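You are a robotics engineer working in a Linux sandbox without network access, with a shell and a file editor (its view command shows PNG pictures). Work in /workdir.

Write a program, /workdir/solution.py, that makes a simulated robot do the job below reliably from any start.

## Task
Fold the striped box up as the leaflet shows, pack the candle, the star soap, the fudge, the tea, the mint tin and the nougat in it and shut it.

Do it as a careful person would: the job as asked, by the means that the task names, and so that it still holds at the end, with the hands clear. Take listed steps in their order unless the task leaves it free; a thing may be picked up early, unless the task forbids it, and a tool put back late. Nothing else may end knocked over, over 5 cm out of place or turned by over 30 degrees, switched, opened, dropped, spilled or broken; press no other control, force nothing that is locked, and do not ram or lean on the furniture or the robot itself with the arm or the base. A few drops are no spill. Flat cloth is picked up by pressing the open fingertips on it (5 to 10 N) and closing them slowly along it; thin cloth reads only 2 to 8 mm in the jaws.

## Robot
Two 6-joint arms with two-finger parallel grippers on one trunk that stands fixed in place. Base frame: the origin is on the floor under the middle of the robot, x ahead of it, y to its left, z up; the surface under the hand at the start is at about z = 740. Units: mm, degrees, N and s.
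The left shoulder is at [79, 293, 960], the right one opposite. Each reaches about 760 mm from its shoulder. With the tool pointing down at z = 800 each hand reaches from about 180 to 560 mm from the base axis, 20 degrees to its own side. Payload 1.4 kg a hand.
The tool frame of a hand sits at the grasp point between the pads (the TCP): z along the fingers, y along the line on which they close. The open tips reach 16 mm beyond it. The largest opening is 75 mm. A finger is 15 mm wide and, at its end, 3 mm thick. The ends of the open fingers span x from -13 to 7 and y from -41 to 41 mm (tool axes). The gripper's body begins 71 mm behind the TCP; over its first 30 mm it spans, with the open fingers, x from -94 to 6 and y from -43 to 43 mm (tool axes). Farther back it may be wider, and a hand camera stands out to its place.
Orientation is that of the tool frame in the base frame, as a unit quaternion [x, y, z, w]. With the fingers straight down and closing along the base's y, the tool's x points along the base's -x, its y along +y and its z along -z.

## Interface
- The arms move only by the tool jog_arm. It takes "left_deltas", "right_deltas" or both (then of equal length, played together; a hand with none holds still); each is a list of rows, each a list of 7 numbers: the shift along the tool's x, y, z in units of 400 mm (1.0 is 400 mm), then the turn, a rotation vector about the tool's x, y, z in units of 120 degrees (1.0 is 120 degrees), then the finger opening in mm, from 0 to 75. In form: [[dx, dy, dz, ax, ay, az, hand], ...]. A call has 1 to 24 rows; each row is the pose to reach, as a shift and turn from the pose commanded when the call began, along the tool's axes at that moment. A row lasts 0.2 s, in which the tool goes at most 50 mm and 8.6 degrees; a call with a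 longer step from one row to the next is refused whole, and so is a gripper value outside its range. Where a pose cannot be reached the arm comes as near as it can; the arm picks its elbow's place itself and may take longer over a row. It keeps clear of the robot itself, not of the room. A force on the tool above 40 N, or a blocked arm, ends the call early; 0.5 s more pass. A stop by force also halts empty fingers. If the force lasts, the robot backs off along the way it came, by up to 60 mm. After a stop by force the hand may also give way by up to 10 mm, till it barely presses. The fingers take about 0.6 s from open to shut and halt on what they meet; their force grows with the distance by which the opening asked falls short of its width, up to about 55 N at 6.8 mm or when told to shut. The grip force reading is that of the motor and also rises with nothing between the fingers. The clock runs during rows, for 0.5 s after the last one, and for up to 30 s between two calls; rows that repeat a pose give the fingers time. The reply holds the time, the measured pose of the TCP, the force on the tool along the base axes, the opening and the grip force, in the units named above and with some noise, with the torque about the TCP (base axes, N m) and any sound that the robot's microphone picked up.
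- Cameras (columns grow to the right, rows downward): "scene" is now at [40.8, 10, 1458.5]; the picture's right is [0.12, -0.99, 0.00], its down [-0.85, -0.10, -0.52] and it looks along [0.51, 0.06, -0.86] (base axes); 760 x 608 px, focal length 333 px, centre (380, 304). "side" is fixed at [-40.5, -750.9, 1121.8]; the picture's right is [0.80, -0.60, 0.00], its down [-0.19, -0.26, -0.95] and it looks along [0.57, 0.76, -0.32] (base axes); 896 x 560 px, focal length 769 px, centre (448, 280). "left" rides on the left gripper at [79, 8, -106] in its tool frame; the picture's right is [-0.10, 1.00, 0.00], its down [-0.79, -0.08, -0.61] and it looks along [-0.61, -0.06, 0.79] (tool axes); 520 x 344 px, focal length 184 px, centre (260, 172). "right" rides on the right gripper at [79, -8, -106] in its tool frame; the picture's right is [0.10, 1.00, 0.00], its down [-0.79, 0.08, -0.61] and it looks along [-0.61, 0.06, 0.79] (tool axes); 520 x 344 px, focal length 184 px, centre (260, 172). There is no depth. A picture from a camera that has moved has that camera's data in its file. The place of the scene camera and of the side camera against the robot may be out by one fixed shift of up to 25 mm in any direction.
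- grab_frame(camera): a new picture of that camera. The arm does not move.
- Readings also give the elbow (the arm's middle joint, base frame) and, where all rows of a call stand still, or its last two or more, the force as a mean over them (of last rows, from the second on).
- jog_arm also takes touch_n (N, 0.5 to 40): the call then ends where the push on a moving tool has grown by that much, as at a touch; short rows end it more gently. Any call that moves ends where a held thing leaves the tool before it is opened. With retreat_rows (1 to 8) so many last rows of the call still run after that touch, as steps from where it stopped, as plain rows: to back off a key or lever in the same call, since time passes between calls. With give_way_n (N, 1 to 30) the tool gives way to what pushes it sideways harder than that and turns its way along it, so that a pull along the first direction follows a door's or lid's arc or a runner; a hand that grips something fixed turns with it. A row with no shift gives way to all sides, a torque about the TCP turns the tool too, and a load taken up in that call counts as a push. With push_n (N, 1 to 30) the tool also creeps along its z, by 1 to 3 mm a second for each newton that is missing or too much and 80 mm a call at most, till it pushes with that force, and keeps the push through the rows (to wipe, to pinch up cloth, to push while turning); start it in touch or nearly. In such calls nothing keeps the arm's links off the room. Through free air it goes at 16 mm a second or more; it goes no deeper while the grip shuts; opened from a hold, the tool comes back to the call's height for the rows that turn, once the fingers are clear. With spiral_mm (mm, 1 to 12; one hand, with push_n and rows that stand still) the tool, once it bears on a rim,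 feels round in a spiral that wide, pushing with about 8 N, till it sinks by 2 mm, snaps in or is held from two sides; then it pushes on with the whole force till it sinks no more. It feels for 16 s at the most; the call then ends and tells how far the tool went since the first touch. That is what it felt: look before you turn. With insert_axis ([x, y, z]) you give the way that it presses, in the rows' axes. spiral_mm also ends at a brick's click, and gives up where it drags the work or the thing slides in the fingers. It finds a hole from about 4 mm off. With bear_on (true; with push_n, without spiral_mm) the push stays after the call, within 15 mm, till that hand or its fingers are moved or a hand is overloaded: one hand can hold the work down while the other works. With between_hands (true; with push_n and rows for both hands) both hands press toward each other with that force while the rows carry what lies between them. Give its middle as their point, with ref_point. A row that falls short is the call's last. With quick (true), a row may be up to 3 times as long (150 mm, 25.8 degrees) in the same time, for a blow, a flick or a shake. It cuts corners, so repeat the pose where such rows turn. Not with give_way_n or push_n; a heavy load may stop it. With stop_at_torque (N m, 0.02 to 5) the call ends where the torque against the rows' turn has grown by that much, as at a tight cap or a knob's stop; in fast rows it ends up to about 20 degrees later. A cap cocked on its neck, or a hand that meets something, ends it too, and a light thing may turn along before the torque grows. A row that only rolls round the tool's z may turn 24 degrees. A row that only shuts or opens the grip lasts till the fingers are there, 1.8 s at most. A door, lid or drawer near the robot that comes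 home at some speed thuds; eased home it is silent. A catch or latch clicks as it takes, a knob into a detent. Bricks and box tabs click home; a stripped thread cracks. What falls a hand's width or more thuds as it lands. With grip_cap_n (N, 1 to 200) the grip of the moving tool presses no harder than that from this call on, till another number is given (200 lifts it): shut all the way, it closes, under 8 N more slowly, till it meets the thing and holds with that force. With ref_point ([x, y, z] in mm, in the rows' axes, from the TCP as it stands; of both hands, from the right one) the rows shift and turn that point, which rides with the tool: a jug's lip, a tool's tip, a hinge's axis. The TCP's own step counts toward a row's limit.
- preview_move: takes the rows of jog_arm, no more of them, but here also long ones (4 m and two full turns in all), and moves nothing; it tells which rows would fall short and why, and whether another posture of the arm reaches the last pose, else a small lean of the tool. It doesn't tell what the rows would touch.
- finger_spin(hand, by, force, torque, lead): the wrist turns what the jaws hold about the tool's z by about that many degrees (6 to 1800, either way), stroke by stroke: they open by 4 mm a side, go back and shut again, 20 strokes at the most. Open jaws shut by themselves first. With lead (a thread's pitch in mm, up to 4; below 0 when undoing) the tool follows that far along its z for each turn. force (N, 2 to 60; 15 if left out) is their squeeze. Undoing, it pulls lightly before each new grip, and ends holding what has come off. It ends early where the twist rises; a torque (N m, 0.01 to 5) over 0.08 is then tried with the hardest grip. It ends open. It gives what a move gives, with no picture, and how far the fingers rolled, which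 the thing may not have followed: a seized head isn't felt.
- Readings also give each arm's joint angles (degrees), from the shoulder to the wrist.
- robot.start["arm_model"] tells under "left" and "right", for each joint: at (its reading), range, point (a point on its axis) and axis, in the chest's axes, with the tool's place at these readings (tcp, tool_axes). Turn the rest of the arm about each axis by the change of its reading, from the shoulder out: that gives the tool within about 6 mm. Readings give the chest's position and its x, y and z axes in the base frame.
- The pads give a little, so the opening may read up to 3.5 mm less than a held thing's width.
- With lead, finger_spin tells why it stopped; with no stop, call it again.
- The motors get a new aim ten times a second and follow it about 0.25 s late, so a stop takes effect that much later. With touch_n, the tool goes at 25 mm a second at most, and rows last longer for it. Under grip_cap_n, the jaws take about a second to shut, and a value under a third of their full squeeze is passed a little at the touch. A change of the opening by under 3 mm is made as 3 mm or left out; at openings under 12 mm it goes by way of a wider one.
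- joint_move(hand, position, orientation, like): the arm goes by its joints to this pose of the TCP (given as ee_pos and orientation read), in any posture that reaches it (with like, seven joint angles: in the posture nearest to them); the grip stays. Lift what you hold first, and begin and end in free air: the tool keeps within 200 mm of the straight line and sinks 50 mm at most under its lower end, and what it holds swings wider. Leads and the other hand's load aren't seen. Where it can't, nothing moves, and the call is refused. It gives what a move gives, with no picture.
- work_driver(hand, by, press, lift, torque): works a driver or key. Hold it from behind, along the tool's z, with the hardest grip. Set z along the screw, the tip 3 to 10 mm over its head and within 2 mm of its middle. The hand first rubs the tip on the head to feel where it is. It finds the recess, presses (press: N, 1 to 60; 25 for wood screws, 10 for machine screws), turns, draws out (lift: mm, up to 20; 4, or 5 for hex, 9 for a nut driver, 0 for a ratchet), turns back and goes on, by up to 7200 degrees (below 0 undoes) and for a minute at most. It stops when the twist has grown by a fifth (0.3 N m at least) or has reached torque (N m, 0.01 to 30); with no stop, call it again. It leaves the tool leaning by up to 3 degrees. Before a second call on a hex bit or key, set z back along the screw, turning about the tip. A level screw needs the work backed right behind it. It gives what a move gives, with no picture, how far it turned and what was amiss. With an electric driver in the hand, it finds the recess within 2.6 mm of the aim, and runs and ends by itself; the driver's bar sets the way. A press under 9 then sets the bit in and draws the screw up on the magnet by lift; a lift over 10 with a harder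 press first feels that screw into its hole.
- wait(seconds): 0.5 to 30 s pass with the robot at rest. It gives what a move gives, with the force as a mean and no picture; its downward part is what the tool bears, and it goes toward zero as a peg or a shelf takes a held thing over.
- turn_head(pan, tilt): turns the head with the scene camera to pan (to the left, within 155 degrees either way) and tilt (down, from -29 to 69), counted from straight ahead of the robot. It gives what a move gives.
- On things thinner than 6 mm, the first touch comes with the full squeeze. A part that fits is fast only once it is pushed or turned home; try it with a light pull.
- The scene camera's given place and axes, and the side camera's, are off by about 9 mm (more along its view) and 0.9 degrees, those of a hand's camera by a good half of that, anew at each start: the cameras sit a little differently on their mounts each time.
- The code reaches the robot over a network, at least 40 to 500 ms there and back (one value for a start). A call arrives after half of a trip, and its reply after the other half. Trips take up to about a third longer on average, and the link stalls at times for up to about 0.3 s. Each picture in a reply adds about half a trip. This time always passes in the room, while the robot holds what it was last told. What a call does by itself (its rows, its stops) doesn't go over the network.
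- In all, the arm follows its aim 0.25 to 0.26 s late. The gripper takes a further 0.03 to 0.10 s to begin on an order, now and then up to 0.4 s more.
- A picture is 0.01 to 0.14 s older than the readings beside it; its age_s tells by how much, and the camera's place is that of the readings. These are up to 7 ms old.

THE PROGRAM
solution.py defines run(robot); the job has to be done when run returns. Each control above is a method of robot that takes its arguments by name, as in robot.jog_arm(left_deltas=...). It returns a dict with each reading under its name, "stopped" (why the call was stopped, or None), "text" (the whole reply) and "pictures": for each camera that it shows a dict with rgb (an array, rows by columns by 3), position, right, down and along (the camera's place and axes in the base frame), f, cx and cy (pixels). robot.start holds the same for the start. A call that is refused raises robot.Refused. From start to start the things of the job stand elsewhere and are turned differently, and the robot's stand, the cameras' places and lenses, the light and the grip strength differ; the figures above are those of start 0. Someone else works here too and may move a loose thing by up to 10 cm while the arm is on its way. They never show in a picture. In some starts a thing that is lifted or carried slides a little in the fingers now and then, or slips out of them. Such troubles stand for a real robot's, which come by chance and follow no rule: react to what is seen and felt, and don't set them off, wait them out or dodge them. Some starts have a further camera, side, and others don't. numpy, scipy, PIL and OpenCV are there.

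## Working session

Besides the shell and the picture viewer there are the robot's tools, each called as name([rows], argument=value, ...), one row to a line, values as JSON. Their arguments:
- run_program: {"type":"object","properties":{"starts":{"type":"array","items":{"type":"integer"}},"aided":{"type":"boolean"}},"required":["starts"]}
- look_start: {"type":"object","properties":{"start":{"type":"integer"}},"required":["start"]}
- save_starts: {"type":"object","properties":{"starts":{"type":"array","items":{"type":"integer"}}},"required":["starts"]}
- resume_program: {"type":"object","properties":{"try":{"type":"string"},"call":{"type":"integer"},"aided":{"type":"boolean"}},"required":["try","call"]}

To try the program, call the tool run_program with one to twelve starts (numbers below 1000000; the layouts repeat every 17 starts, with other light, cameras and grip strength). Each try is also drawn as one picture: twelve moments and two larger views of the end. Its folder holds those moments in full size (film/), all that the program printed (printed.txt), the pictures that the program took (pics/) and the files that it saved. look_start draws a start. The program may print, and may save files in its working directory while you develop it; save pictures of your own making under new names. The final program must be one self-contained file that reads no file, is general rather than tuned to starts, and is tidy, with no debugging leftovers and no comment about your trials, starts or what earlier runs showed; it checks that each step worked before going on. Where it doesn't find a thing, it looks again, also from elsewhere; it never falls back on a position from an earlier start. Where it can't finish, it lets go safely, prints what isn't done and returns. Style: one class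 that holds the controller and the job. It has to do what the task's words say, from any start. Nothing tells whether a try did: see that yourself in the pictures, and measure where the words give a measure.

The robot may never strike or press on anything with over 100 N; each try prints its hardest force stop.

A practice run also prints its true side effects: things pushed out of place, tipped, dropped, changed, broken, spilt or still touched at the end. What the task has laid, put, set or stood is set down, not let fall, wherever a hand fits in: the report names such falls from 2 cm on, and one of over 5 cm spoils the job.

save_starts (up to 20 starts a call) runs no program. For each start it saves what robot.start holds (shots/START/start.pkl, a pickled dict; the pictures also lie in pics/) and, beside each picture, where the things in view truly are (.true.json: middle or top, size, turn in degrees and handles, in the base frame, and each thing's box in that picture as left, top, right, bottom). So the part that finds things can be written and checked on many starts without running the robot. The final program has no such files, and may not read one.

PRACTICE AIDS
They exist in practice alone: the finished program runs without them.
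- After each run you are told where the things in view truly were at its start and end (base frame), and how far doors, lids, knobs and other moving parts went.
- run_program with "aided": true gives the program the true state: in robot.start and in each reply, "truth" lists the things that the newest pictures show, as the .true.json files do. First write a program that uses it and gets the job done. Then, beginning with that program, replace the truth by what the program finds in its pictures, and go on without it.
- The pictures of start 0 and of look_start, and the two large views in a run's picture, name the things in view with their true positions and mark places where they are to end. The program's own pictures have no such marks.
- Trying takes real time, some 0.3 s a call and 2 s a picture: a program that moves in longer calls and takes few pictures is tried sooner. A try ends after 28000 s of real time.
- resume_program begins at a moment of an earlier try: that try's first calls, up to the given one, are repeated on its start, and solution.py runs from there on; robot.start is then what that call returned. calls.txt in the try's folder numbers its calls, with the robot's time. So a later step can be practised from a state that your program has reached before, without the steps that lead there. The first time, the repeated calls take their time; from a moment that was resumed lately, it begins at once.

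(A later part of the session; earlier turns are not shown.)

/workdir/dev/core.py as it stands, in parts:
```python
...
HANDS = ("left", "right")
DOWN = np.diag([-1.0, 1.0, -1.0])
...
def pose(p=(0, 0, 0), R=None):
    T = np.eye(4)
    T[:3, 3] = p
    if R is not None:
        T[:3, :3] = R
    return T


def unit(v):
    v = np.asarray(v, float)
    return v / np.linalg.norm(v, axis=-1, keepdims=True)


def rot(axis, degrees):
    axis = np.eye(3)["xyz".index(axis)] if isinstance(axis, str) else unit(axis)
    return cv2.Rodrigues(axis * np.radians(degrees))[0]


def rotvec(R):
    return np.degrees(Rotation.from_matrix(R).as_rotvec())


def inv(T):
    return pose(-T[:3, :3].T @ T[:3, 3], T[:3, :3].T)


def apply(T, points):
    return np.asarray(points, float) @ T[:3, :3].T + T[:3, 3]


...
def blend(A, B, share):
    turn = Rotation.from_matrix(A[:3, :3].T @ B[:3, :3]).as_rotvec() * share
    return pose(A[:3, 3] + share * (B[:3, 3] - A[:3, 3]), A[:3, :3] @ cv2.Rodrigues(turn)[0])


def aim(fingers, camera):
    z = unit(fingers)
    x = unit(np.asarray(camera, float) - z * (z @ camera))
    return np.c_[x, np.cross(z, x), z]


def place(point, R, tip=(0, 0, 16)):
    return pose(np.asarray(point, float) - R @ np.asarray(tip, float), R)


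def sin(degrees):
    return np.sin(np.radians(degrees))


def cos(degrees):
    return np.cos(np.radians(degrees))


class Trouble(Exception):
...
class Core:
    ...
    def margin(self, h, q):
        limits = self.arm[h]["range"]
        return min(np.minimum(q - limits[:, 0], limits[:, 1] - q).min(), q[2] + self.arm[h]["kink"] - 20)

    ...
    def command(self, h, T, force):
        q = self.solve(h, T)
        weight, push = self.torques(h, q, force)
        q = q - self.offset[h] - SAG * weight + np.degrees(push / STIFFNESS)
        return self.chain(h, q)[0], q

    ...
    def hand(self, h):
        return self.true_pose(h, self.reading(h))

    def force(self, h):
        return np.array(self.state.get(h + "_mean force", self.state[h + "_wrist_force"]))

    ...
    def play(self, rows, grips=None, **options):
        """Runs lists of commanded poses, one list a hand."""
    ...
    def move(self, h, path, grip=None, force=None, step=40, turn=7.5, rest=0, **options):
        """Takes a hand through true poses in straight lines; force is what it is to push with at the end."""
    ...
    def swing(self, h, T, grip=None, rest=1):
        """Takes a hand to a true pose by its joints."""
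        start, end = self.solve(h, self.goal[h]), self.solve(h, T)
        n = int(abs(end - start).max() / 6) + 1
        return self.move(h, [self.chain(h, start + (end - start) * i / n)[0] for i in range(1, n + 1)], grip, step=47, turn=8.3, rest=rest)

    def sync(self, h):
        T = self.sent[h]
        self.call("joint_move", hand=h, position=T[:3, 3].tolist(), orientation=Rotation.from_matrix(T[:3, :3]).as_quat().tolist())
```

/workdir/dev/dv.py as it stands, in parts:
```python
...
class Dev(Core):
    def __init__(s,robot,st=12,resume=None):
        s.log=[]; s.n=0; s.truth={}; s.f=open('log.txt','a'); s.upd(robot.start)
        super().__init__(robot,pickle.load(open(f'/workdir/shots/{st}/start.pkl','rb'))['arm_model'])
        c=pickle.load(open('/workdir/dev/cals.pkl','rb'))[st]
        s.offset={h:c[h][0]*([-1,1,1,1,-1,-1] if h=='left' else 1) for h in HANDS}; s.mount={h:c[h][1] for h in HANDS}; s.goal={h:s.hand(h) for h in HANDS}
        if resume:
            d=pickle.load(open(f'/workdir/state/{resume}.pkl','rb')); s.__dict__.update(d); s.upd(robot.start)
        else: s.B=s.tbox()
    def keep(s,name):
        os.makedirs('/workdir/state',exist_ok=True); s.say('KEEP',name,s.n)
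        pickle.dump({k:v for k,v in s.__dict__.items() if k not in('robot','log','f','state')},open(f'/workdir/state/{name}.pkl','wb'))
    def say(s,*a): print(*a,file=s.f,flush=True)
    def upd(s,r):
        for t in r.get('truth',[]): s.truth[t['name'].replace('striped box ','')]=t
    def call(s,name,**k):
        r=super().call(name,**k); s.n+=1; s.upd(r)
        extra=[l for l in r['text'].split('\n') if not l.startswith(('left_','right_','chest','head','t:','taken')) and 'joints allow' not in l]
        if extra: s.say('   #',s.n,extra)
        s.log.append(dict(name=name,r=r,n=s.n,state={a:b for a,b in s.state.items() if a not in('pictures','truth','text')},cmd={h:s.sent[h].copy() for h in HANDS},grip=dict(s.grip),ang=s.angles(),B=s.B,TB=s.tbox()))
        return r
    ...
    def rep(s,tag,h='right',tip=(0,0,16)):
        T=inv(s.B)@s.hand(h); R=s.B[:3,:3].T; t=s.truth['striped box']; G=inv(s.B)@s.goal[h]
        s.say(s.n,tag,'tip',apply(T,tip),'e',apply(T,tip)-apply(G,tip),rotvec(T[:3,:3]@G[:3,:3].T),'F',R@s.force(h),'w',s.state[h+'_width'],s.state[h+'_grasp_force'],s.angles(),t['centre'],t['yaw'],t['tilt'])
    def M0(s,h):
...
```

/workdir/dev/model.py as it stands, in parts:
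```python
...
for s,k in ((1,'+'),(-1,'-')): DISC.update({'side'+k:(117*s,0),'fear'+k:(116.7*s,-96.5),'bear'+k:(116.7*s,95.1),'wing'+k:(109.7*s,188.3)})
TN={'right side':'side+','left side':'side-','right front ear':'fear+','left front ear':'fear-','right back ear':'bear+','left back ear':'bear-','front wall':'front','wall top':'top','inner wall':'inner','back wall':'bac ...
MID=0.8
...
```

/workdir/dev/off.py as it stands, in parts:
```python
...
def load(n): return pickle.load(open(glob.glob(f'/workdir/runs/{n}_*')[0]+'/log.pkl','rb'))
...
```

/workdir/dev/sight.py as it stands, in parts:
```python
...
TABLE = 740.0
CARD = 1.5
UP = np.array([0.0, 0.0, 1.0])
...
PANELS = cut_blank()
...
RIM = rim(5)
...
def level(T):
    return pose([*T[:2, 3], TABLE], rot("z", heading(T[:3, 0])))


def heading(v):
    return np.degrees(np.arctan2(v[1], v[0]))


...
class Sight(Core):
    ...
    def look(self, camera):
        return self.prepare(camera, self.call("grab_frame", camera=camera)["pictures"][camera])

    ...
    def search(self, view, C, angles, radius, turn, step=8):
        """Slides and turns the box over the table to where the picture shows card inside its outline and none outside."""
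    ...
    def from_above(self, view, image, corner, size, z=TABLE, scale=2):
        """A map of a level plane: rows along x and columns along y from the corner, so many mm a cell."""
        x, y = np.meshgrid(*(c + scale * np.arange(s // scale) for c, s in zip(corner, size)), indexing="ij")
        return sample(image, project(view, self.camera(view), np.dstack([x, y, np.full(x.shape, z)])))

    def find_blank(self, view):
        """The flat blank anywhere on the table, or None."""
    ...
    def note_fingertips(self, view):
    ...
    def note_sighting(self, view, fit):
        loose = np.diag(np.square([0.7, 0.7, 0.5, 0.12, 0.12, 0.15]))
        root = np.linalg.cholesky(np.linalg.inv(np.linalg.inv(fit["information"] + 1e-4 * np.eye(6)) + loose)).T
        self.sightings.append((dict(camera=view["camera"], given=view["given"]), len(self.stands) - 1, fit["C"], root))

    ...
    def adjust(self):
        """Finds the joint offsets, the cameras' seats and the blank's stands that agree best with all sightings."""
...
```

View /workdir/v/m.png

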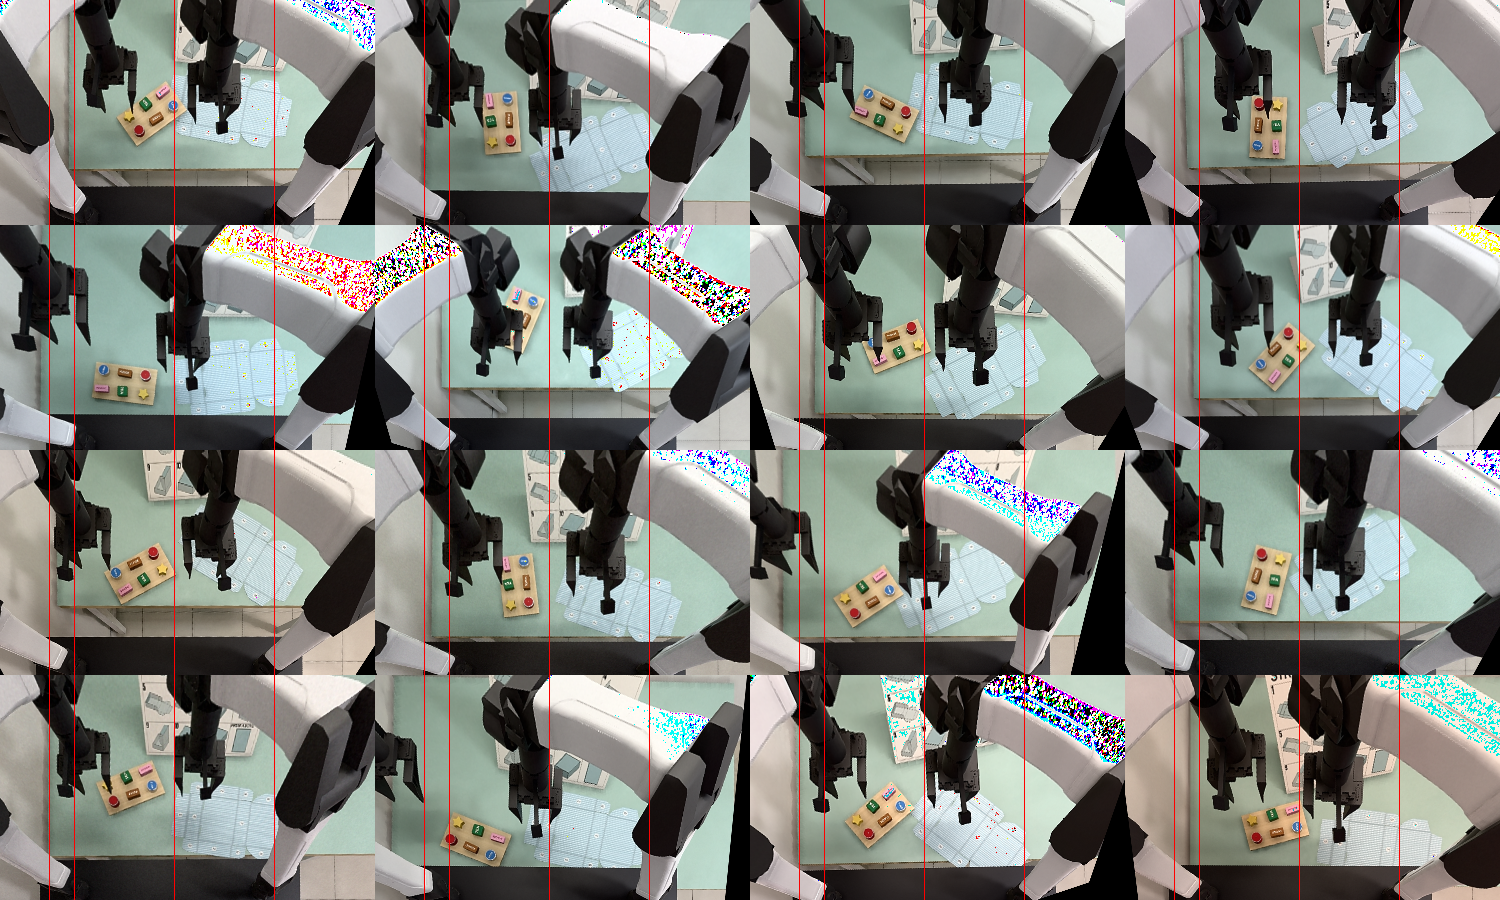

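```bash
cd /workdir; cat > dev/setup.py <<'E'
from sight import *

MAP_CORNER, MAP_SIZE, MAP_CELL = np.array([0, -800]), (900, 1500), 3
PARKED = {"left": (280, 280, 980), "right": (250, -520, 980)}
MIDDLE = np.array([0.0, 60.0, 0.0])


def towards(degrees):
    return np.array([cos(degrees), sin(degrees), 0])


def wrap(degrees):
    return (degrees + 180) % 360 - 180


def stance(camera, lean=0, way=0):
    """Fingers down with the camera at a heading, then leaned so that the fingers point towards another heading."""
    return rot(towards(way - 90), lean) @ aim(-UP, towards(camera))


class Setup(Sight):
    # Free moves

    def reachable(self, h, T, margin=3):
        C, q = self.command(h, T, np.zeros(3))
        body = apply(C, [(x, y, z) for x in (-94, 6) for y in (-43, 43) for z in (-70, -100)] + [(-44, 0, -166)])
        return self.margin(h, q) > margin and body[:, 0].min() > 189

    def rise(self, h, height, **options):
        lift = TABLE + height - apply(self.goal[h], [0, 0, 16])[2]
        if lift > 1:
            self.move(h, pose(UP * lift) @ self.goal[h], **options)

    def park(self, h):
        self.rise(h, 110)
        self.swing(h, pose(PARKED[h], DOWN), rest=0)

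    # Finding things

    def survey(self):
        """With both arms out of the way: the blank, the table's front edge and what stands on the table."""
        for h in HANDS:
            self.park(h)
        for pan, tilt in (None, None), (-10, 60), (-25, 55), (10, 55):
            if pan is not None:
                self.call("turn_head", pan=pan, tilt=tilt)
            view = self.look("scene")
            fit = self.find_blank(view)
            if fit:
                self.box = level(self.camera(view) @ inv(fit["C"]))
                self.stands.append(self.box)
                self.note_sighting(view, fit)
                return view
        raise Trouble("the flat box wasn't found")

    def chart(self, view):
        chroma, lit = (self.from_above(view, view[key], MAP_CORNER, MAP_SIZE, scale=MAP_CELL) for key in ("chroma", "lit"))
        table = ((np.linalg.norm(chroma, axis=2) < 0.06) & (lit > 0.5)).astype(np.uint8)
        table = cv2.morphologyEx(table, cv2.MORPH_OPEN, np.ones((3, 3)))
        card = np.zeros_like(table)
        for *_, outline in PANELS.values():
            cv2.fillPoly(card, [self.cells(apply(self.box, np.c_[outline, np.zeros(len(outline))]))[:, ::-1]], 1)
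        card = cv2.dilate(card, np.ones((7, 7)))
        span = slice(*self.cells([(0, -500), (0, 150)])[:, 1])
        self.edge = MAP_CORNER[0] + MAP_CELL * np.percentile(table[:, span].argmax(0), 35)
        wood = (chroma[..., 0] - chroma[..., 1] > 0.33) & (lit > 0.5)
        taken = ((table == 0) & (card == 0) | wood).astype(np.uint8)
        taken[:self.cells([(self.edge + 12, 0)])[0, 0]] = 0
        self.free = cv2.distanceTransform(1 - cv2.morphologyEx(taken, cv2.MORPH_OPEN, np.ones((5, 5))), cv2.DIST_L2, 3) * MAP_CELL

    @staticmethod
    def cells(points):
        return np.round((np.asarray(points)[..., :2] - MAP_CORNER) / MAP_CELL).astype(np.int32)

    def room(self, points):
        """How far the nearest of the points is from what stands on the table."""
        cells = np.clip(self.cells(points), 0, np.array(self.free.shape) - 1)
        return self.free[cells[..., 0], cells[..., 1]].min(-1)

    def calibrate(self, posts):
        """Looks at the flat blank from several hand poses; the arms' readings are some degrees off until then."""
        for h, (x, y, z, *turn) in posts:
            T = place([x, y, TABLE + z], stance(*turn))
            if not self.reachable(h, T):
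                continue
            other = HANDS[h == "left"]
            if np.linalg.norm(self.goal[other][:3, 3] - PARKED[other]) > 60:
                self.park(other)
            self.swing(h, T, grip=75, rest=2)
            view = self.look(h)
            known = sum(seen["camera"] == h for seen, *_ in self.sightings)
            C = self.search(view, inv(self.box) @ self.camera(view), {}, 48 if known else 96, 6 if known else 12)
            fit = self.fit(view, C, {}, (30, 30, 20, 5, 5, 5), reaches=(20, 14, 9, 6, 4, 3, 3))
            self.say("cal", h, round(fit["share"], 2), fit["count"], (inv(self.box) @ self.camera(view) @ inv(fit["C"]))[:3, 3], rotvec((inv(self.box) @ self.camera(view) @ inv(fit["C"]))[:3, :3]))
            if fit["share"] > 0.8 and fit["count"] > 50:
                self.note_fingertips(view)
                self.note_sighting(view, fit)
                self.adjust()

    # Sliding the box

    def go(self, h, path, **options):
        """A move in the frame of the box."""
        return self.move(h, [self.box @ T for T in ([path] if isinstance(path, np.ndarray) else path)], **options)

    def here(self, h):
        return inv(self.box) @ self.goal[h]

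    def tip(self, h):
        return apply(self.hand(h), [0, 0, 16])

    def press(self, h, T, force, **options):
        """Sets the fingertips down with a force, correcting the height by how far the hand really sinks."""
        self.move(h, T, step=15)
        for _ in range(4):
            self.move(h, T, force=-UP * force, rest=1, **options)
            gap = self.tip(h)[2] - apply(T, [0, 0, 16])[2] + 0.15 * force
            self.say("press", h, round(gap, 1), self.force(h))
            if abs(gap) < 1.2:
                break
            T = pose(UP * gap) @ T
        return T

    def move_both(self, paths, forces, rest=1):
        rows = {}
        for h, path in paths.items():
            rows[h] = [self.command(h, T, force)[0] for T, force in zip(path, forces[h])]
            rows[h] += rows[h][-1:] * rest
            self.goal[h], self.load[h] = path[-1], forces[h][-1]
        return self.play(rows)

    def finger(self, h, spots, leans=(0, 15, 25, 35, 42)):
        """The least leaning turn of the shut hand in which it reaches all the spots."""
        base = self.arm[h]["base"]
        way = heading(np.mean(spots, 0) - base)
        for lean in leans:
            for camera in (way + 90, way - 90, way + 180) if lean > 20 else (way + 180, way + 90, way - 90):
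                R = stance(camera, lean, way)
                if all(self.reachable(h, place(spot + UP * z, R)) for spot in spots for z in (0, 60)):
                    return R
        return None

    def drag(self, spots, stops, force=9):
        """Slides the box through the stops, with fingertips pressed on the given spots of it."""
        stands = [self.box]
        for stop in stops:
            start = stands[-1]
            count = int(max(np.linalg.norm(apply(stop, MIDDLE) - apply(start, MIDDLE)) / 14, abs(wrap(heading(stop[:3, 0]) - heading(start[:3, 0]))) / 5)) + 1
            stands += [blend(start @ pose(MIDDLE), stop @ pose(MIDDLE), (i + 1) / count) @ pose(-MIDDLE) for i in range(count)]
        tracks = {h: np.array([apply(T, [*spot[:2], CARD]) for T in stands]) for h, spot in spots.items()}
        turns = {h: self.finger(h, track, (25, 35, 42) if len(spots) > 1 and h == "left" else (0, 15, 25, 35, 42)) for h, track in tracks.items()}
        if any(R is None for R in turns.values()):
            return False
        paths, forces = {}, {}
        for h, track in tracks.items():
            self.rise(h, 70)
            self.swing(h, place(track[0] + UP * 60, turns[h]), grip=0, rest=0)
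            T = self.press(h, place(track[0], turns[h]), force)
            paths[h] = [pose(spot - track[0]) @ T for spot in track[1:]]
            forces[h] = unit(np.diff(track, axis=0) + 1e-9) * 0.35 * force - UP * force
        self.move_both(paths, forces, rest=2)
        for h in spots:
            self.say("drag", h, self.tip(h) - tracks[h][-1], self.force(h))
        self.move_both({h: [self.hand(h), pose(UP * 15) @ self.hand(h), pose(UP * 50) @ self.hand(h)] for h in spots},
                       {h: [-UP * force, 0 * UP, 0 * UP] for h in spots}, rest=0)
        self.box = stands[-1]
        return True

    def berth(self, yaws, wish, footprint, least=0):
        """The place for the box's middle, nearest to the wish, where it has room at all these yaws."""
        spots = np.stack(np.meshgrid(np.arange(280, 520, 6), np.arange(-400, -100, 6), [0]), -1).reshape(-1, 3)
        room = np.min([self.room(spots[:, None] + (footprint - MIDDLE) @ rot("z", yaw).T) for yaw in yaws], 0)
        cost = np.linalg.norm(spots[:, :2] - wish, axis=1) + 40 * np.maximum(16 - room, 0) + 4 * np.maximum(least - spots[:, 0], 0)
        return spots[cost.argmin()] + UP * TABLE

    def square(self):
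        """Slides and turns the flat blank till it lies straight before the right arm, its front wall to the left."""
        outline = RIM[1][::3]
        stand = lambda middle, yaw: pose(middle, rot("z", yaw)) @ pose(-MIDDLE)
        wish = (max(385, self.edge + 172), -255)
        home = self.berth([180], wish, outline, self.edge + 165)
        for _ in range(12):
            middle, yaw = apply(self.box, MIDDLE), heading(self.box[:3, 0])
            turn = wrap(180 - yaw)
            self.say("square", middle, yaw, home, self.edge)
            if abs(turn) < 5 and np.linalg.norm(middle - home) < 16:
                return
            step = np.clip(turn, -48, 48)
            pivot = self.berth(yaw + np.linspace(0, step, 7), home[:2], outline, self.edge + 70)
            stops = [stand(pivot, yaw), stand(pivot, yaw + step)] + [stand(home, 180)] * int(step == turn)
            across = 100 * towards(90 - step / 2 - yaw)
            if abs(turn) < 5:
                self.drag({"right": MIDDLE}, [stand(home, yaw)])
            elif not self.drag({"left": MIDDLE + across, "right": MIDDLE - across}, stops):
                self.drag({"right": MIDDLE}, stops[:1])
            view = self.survey()
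            self.chart(view)
        raise Trouble("the blank couldn't be laid straight")

    def prepare_work(self):
        for h in HANDS:
            self.sync(h)
        view = self.survey()
        self.calibrate([("right", post) for post in ((330, -380, 170, 270), (300, -260, 150, 180), (340, -140, 130, 100))]
                       + [("left", post) for post in ((320, 60, 170, 90, 10, 270), (300, 0, 140, 170, 20, 300), (400, -40, 130, 60, 25, 315))])
        self.chart(view)
        self.square()
        self.calibrate([("left", post) for post in ((330, -110, 80, 40, 38, 305), (420, -60, 80, 215, 38, 315), (400, 120, 100, 90), (330, -90, 90, 125, 18, 305))]
                       + [("right", post) for post in ((380, -120, 80, 180, 30, 90), (280, -150, 70, 95, 25, 180), (420, -220, 70, 270, 35, 0),
                                                       (360, -380, 80, 180, 25, 270), (290, -300, 70, 270, 20, 180), (430, -260, 60, 100))])
E
cat > dev/dev2.py <<'E'
import pickle,os,sys,time,traceback
import numpy as np
from sight import *
np.set_printoptions(precision=1,suppress=True,linewidth=220)
TN={'right side':'near side','left side':'far side','right front ear':'near front ear','left front ear':'far front ear','right back ear':'near back ear','left back ear':'far back ear','front wall':'front','wall top':'top','inner wall':'inner','back wall':'back','lid':'lid','lid flap':'flap','right lid wing':'near wing','left lid wing':'far wing'}
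SH=lambda k:''.join(w[0] for w in k.split()) if ' ' in k else k
def dev(Base):
  class Dev(Base):
    def __init__(s,robot,resume=None):
        s.log=[]; s.n=0; s.truth={}; s.f=open('log.txt','a'); s.robot=robot; s.state=robot.start
        if resume: s.__dict__.update(pickle.load(open(f'/workdir/state/{resume}.pkl','rb')))
        else: super().__init__(robot)
        s.upd(robot.start)
    def keep(s,name):
        os.makedirs('/workdir/state',exist_ok=True); s.say('KEEP',name,s.n)
        pickle.dump({k:v for k,v in s.__dict__.items() if k not in('robot','log','f','state')},open(f'/workdir/state/{name}.pkl','wb'))
    def say(s,*a): print(f"{s.n} {s.state['t']:.0f}s",*[f'{x:.1f}' if isinstance(x,float) and abs(x)>=1.01 else x for x in a],file=s.f,flush=True)
    def upd(s,r):
        for t in r.get('truth',[]): s.truth[t['name'].replace('striped box ','')]=t
    def call(s,name,**k):
        try: r=super().call(name,**k)
        except s.robot.Refused as e: s.say('REFUSED',name,e); raise
        s.n+=1; s.upd(r)
        extra=[l for l in r['text'].split('\n') if not l.startswith(('left_','right_','chest','head','t:','taken')) and 'joints allow' not in l]
        if extra: s.say('   #',extra)
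        s.log.append(dict(name=name,n=s.n,pic=r.get('pictures'),state={a:b for a,b in s.state.items() if a not in('pictures','truth','text')},ang=s.tang(),box=s.box,angles=dict(s.angles),tb=s.truth.get('striped box')))
        return r
    def save(s): pickle.dump((s.log,{k:getattr(s,k,None) for k in ('offset','mount','head','tint','arm','free','edge')}),open('log.pkl','wb'))
    def tang(s): return {TN.get(k,k):t['now'] for k,t in s.truth.items() if 'now' in t}
    def ta(s): return ' '.join(f'{SH(k)}={v:.0f}' for k,v in s.tang().items() if abs(v)>1.5)
    def tb(s):
        t=s.truth.get('striped box'); return t and f"[{t['centre'][0]:.0f} {t['centre'][1]:.0f} {t['centre'][2]-741:.0f} y{t['yaw']:.0f} t{t['tilt']}]"
    def rep(s,tag,h='right'):
        tip=apply(inv(s.box),s.tip(h)); G=apply(s.here(h),[0,0,16])
        s.say(tag,'tip',tip,'e',tip-G,'F',(s.box[:3,:3].T@s.force(h)).round(),'w',s.state[h+'_width'],s.state[h+'_grasp_force'],s.ta(),s.tb())
  return Dev
def runner(Base,job,resume=None):
    def run(robot):
        b=dev(Base)(robot,resume)
        try: job(b)
        except Exception: b.say(traceback.format_exc()[-900:])
        finally: b.save()
    return run
E
cat > solution.py <<'E'
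import sys; sys.path.insert(0,'/workdir/dev')
from dev2 import *
from setup import *
def job(b):
    b.prepare_work(); b.say(b.errors,b.box[:3,3],heading(b.box[:3,0]),b.tb()); b.keep(f"cal{b.truth['striped box']['box'][0]}")
run=runner(Setup,job)
E
```

```text
(no output)
```

run_program(starts=[12,3,14], aided=true)

```text
start 12: the program ran to its end; ended at 405 s after 137 calls; force stops 0; side effects: none; picture: runs/020_start12/film.png
truly, at the start (base frame, mm): striped box middle [349.0, -190.0, 741.0], turned 172.0 degrees; candle middle [415.0, 219.0, 759.0], turned 26.0 degrees; striped box inside top [349.0, -192.0, 742.0], turned 172.0 degrees; star soap middle [479.0, 247.0, 758.0], turned 13.0 degrees; fudge middle [444.0, 144.0, 758.0], turned 109.0 degrees; tea middle [509.0, 170.0, 759.0], turned 28.0 degrees; mint tin middle [474.0, 70.0, 758.0], turned 10.0 degrees; nougat middle [539.0, 96.0, 758.0], turned 116.0 degrees; striped box front wall middle [363.0, -96.0, 741.0], turned to -0.0 degrees (shut 90.0, open 0.0); striped box wall top middle [367.0, -68.0, 741.0], turned to -0.0 degrees (shut 90.0, open 0.0); striped box inner wall middle [371.0, -40.0, 741.0], turned to -0.0 degrees (shut 90.0, open 0.0); striped box right front ear middle [248.0, -78.0, 741.0], turned to -0.0 degrees (shut 90.0, open 0.0); striped box right side middle [233.0, -173.0, 741.0], turned to -0.0 degrees (shut 90.0, open 0.0); treats board middle [477.0, 157.0, 744.0], turned 22.0 degrees; striped box left front ear middle [479.0, -112.0, 741.0], turned to -0.0 degrees (shut 90.0, open 0.0); striped box left side middle [465.0, -207.0, 741.0], turned to -0.0 degrees (shut 90.0, open 0.0)
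truly, at the end (base frame, mm): striped box middle [398.0, -196.0, 741.0], turned 175.0 degrees; candle middle [415.0, 219.0, 759.0], turned 26.0 degrees; striped box inside top [398.0, -197.0, 742.0], turned 175.0 degrees; star soap middle [479.0, 247.0, 758.0], turned 13.0 degrees; fudge middle [444.0, 144.0, 758.0], turned 109.0 degrees; tea middle [509.0, 170.0, 759.0], turned 28.0 degrees; mint tin middle [474.0, 70.0, 758.0], turned 10.0 degrees; nougat middle [539.0, 96.0, 758.0], turned 116.0 degrees; striped box back wall middle [389.0, -291.0, 741.0], turned to 0.0 degrees (shut 90.0, open 0.0); striped box left back ear middle [506.0, -301.0, 741.0], turned to 0.0 degrees (shut 90.0, open 0.0); striped box left side middle [514.0, -206.0, 741.0], turned to 0.3 degrees (shut 90.0, open 0.0); striped box lid middle [381.0, -383.0, 741.0], turned to -0.0 degrees (shut 90.0, open 0.0); striped box left lid wing middle [488.0, -396.0, 741.0], turned to 0.4 degrees (shut 90.0, open 0.0); striped box front wall middle [406.0, -101.0, 741.0], turned to 0.0 degrees (shut 90.0, open 0.0); striped box left front ear middle [522.0, -110.0, 741.0], turned to 0.1 degrees (shut 90.0, open 0.0); striped box right back ear middle [273.0, -280.0, 741.0], turned to 0.1 degrees (shut 90.0, open 0.0)
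truly, parts that move: striped box front wall turns from 90 (shut) to 0 (open) degrees: -0 at the start, -0 to 0.1 on the way, 0 at the end; striped box wall top turns from 90 (shut) to 0 (open) degrees: -0 at the start, -0 to -0 on the way, 0 at the end; striped box inner wall turns from 90 (shut) to 0 (open) degrees: -0 at the start, -0 to -0 on the way, 0 at the end; striped box right front ear turns from 90 (shut) to 0 (open) degrees: -0 at the start, -0 to -0 on the way, 0 at the end; striped box right side turns from 90 (shut) to 0 (open) degrees: -0 at the start, -0 to 0.2 on the way, 0.2 at the end; striped box left front ear turns from 90 (shut) to 0 (open) degrees: -0 at the start, -0 to 0.1 on the way, 0.1 at the end; striped box left side turns from 90 (shut) to 0 (open) degrees: -0 at the start, -0 to 0.3 on the way, 0.3 at the end; striped box back wall turns from 90 (shut) to 0 (open) degrees: -0 at the start, -0 to -0 on the way, 0 at the end

start 3: the program ran to its end; ended at 488 s after 221 calls; force stops 0; side effects: none; picture: runs/020_start3/film.png
truly, at the start (base frame, mm): striped box middle [464.0, -308.0, 741.0], turned 26.0 degrees; candle middle [490.0, 141.0, 759.0], turned -90.0 degrees; striped box inside top [463.0, -306.0, 742.0], turned 26.0 degrees; star soap middle [488.0, 71.0, 758.0], turned -103.0 degrees; fudge middle [410.0, 147.0, 758.0], turned -7.0 degrees; tea middle [406.0, 77.0, 759.0], turned -88.0 degrees; mint tin middle [331.0, 152.0, 758.0], turned -106.0 degrees; nougat middle [326.0, 83.0, 758.0], turned 0.0 degrees; striped box left lid wing middle [283.0, -183.0, 741.0], turned to 0.0 degrees (shut 90.0, open 0.0); treats board middle [408.0, 112.0, 744.0], turned -94.0 degrees;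 striped box lid middle [381.0, -139.0, 741.0], turned to 0.0 degrees (shut 90.0, open 0.0); striped box left back ear middle [317.0, -274.0, 741.0], turned to 0.0 degrees (shut 90.0, open 0.0); striped box lid flap middle [342.0, -60.0, 741.0], turned to 0.0 degrees (shut 90.0, open 0.0); striped box back wall middle [422.0, -222.0, 741.0], turned to -0.0 degrees (shut 90.0, open 0.0); striped box right lid wing middle [476.0, -89.0, 741.0], turned to 0.0 degrees (shut 90.0, open 0.0); striped box left side middle [359.0, -359.0, 741.0], turned to -0.0 degrees (shut 90.0, open 0.0)
truly, at the end (base frame, mm): striped box middle [440.0, -197.0, 741.0], turned 175.0 degrees; candle middle [490.0, 141.0, 759.0], turned -90.0 degrees; striped box inside top [440.0, -198.0, 742.0], turned 175.0 degrees; star soap middle [488.0, 71.0, 758.0], turned -103.0 degrees; fudge middle [410.0, 147.0, 758.0], turned -7.0 degrees; tea middle [406.0, 77.0, 759.0], turned -88.0 degrees; mint tin middle [331.0, 152.0, 758.0], turned -106.0 degrees; nougat middle [326.0, 83.0, 758.0], turned 0.0 degrees; striped box right lid wing middle [315.0, -377.0, 741.0], turned to 0.8 degrees (shut 90.0, open 0.0); striped box lid flap middle [414.0, -471.0, 741.0], turned to 0.5 degrees (shut 90.0, open 0.0); treats board middle [408.0, 112.0, 744.0], turned -94.0 degrees; striped box lid middle [422.0, -384.0, 741.0], turned to 0.0 degrees (shut 90.0, open 0.0); striped box right back ear middle [315.0, -281.0, 741.0], turned to 0.4 degrees (shut 90.0, open 0.0); striped box back wall middle [431.0, -292.0, 741.0], turned to -0.0 degrees (shut 90.0, open 0.0); striped box left lid wing middle [529.0, -398.0, 741.0], turned to 0.7 degrees (shut 90.0, open 0.0); striped box right side middle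 [323.0, -186.0, 741.0], turned to 0.3 degrees (shut 90.0, open 0.0)
truly, parts that move: striped box left lid wing turns from 90 (shut) to 0 (open) degrees: 0 at the start, 0 to 0.8 on the way, 0.7 at the end; striped box lid turns from 90 (shut) to 0 (open) degrees: 0 at the start, -0.1 to 0.2 on the way, 0 at the end; striped box left back ear turns from 90 (shut) to 0 (open) degrees: 0 at the start, 0 to 0.3 on the way, 0.3 at the end; striped box lid flap turns from 90 (shut) to 0 (open) degrees: 0 at the start, 0 to 0.6 on the way, 0.5 at the end; striped box back wall turns from 90 (shut) to 0 (open) degrees: -0 at the start, -0.1 to 0.1 on the way, -0 at the end; striped box right lid wing turns from 90 (shut) to 0 (open) degrees: 0 at the start, 0 to 0.8 on the way, 0.8 at the end; striped box left side turns from 90 (shut) to 0 (open) degrees: -0 at the start, -0 to 0.2 on the way, 0.2 at the end; striped box left front ear turns from 90 (shut) to 0 (open) degrees: -0 at the start, -0 to 0.2 on the way, 0.1 at the end

start 14: the program ran to its end; ended at 489 s after 207 calls; force stops 0; side effects: none; picture: runs/020_start14/film.png
truly, at the start (base frame, mm): striped box middle [359.0, -146.0, 741.0], turned 141.0 degrees; candle middle [316.0, 202.0, 760.0], turned 43.0 degrees; striped box inside top [358.0, -147.0, 742.0], turned 141.0 degrees; star soap middle [369.0, 248.0, 758.0], turned 30.0 degrees; fudge middle [367.0, 140.0, 760.0], turned 126.0 degrees; tea middle [421.0, 185.0, 760.0], turned 45.0 degrees; mint tin middle [418.0, 79.0, 760.0], turned 27.0 degrees; nougat middle [472.0, 123.0, 759.0], turned 133.0 degrees; striped box right side middle [267.0, -73.0, 741.0], turned to 0.0 degrees (shut 90.0, open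 0.0); striped box right front ear middle [328.0, 2.0, 741.0], turned to -0.0 degrees (shut 90.0, open 0.0); striped box front wall middle [418.0, -72.0, 741.0], turned to 0.0 degrees (shut 90.0, open 0.0); striped box wall top middle [436.0, -50.0, 741.0], turned to -0.1 degrees (shut 90.0, open 0.0); treats board middle [394.0, 162.0, 746.0], turned 39.0 degrees; striped box inner wall middle [454.0, -28.0, 741.0], turned to -0.0 degrees (shut 90.0, open 0.0); striped box right back ear middle [208.0, -147.0, 741.0], turned to 0.0 degrees (shut 90.0, open 0.0); striped box back wall middle [299.0, -221.0, 741.0], turned to 0.0 degrees (shut 90.0, open 0.0)
truly, at the end (base frame, mm): striped box middle [390.0, -200.0, 741.0], turned 174.0 degrees; candle middle [319.0, 199.0, 759.0], turned 45.0 degrees; striped box inside top [390.0, -201.0, 742.0], turned 174.0 degrees; star soap middle [371.0, 246.0, 758.0], turned 32.0 degrees; fudge middle [371.0, 139.0, 758.0], turned 128.0 degrees; tea middle [424.0, 184.0, 759.0], turned 47.0 degrees; mint tin middle [423.0, 78.0, 758.0], turned 29.0 degrees; nougat middle [476.0, 123.0, 758.0], turned 135.0 degrees; striped box lid flap middle [362.0, -474.0, 741.0], turned to 0.5 degrees (shut 90.0, open 0.0); striped box right lid wing middle [264.0, -379.0, 741.0], turned to 0.5 degrees (shut 90.0, open 0.0); treats board middle [397.0, 161.0, 744.0], turned 41.0 degrees; striped box lid middle [371.0, -386.0, 741.0], turned to 0.0 degrees (shut 90.0, open 0.0); striped box right back ear middle [264.0, -282.0, 741.0], turned to 0.3 degrees (shut 90.0, open 0.0); striped box back wall middle [380.0, -295.0, 741.0], turned to -0.0 degrees (shut 90.0, open 0.0); striped box left lid wing middle [478.0, -401.0, 741.0],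 turned to 0.3 degrees (shut 90.0, open 0.0); striped box right side middle [274.0, -188.0, 741.0], turned to 0.4 degrees (shut 90.0, open 0.0)
truly, parts that move: striped box right side turns from 90 (shut) to 0 (open) degrees: 0 at the start, 0 to 0.5 on the way, 0.4 at the end; striped box right front ear turns from 90 (shut) to 0 (open) degrees: -0 at the start, -0 to 0.2 on the way, 0.1 at the end; striped box front wall turns from 90 (shut) to 0 (open) degrees: 0 at the start, 0 to 0.1 on the way, 0 at the end; striped box wall top turns from 90 (shut) to 0 (open) degrees: -0.1 at the start, -0.1 to 0 on the way, 0 at the end; striped box inner wall turns from 90 (shut) to 0 (open) degrees: -0 at the start, -0 to -0 on the way, -0 at the end; striped box right back ear turns from 90 (shut) to 0 (open) degrees: 0 at the start, 0 to 0.4 on the way, 0.3 at the end; striped box back wall turns from 90 (shut) to 0 (open) degrees: 0 at the start, 0 to 0 on the way, -0 at the end; striped box lid flap turns from 90 (shut) to 0 (open) degrees: 0 at the start, 0 to 0.6 on the way, 0.5 at the end
```

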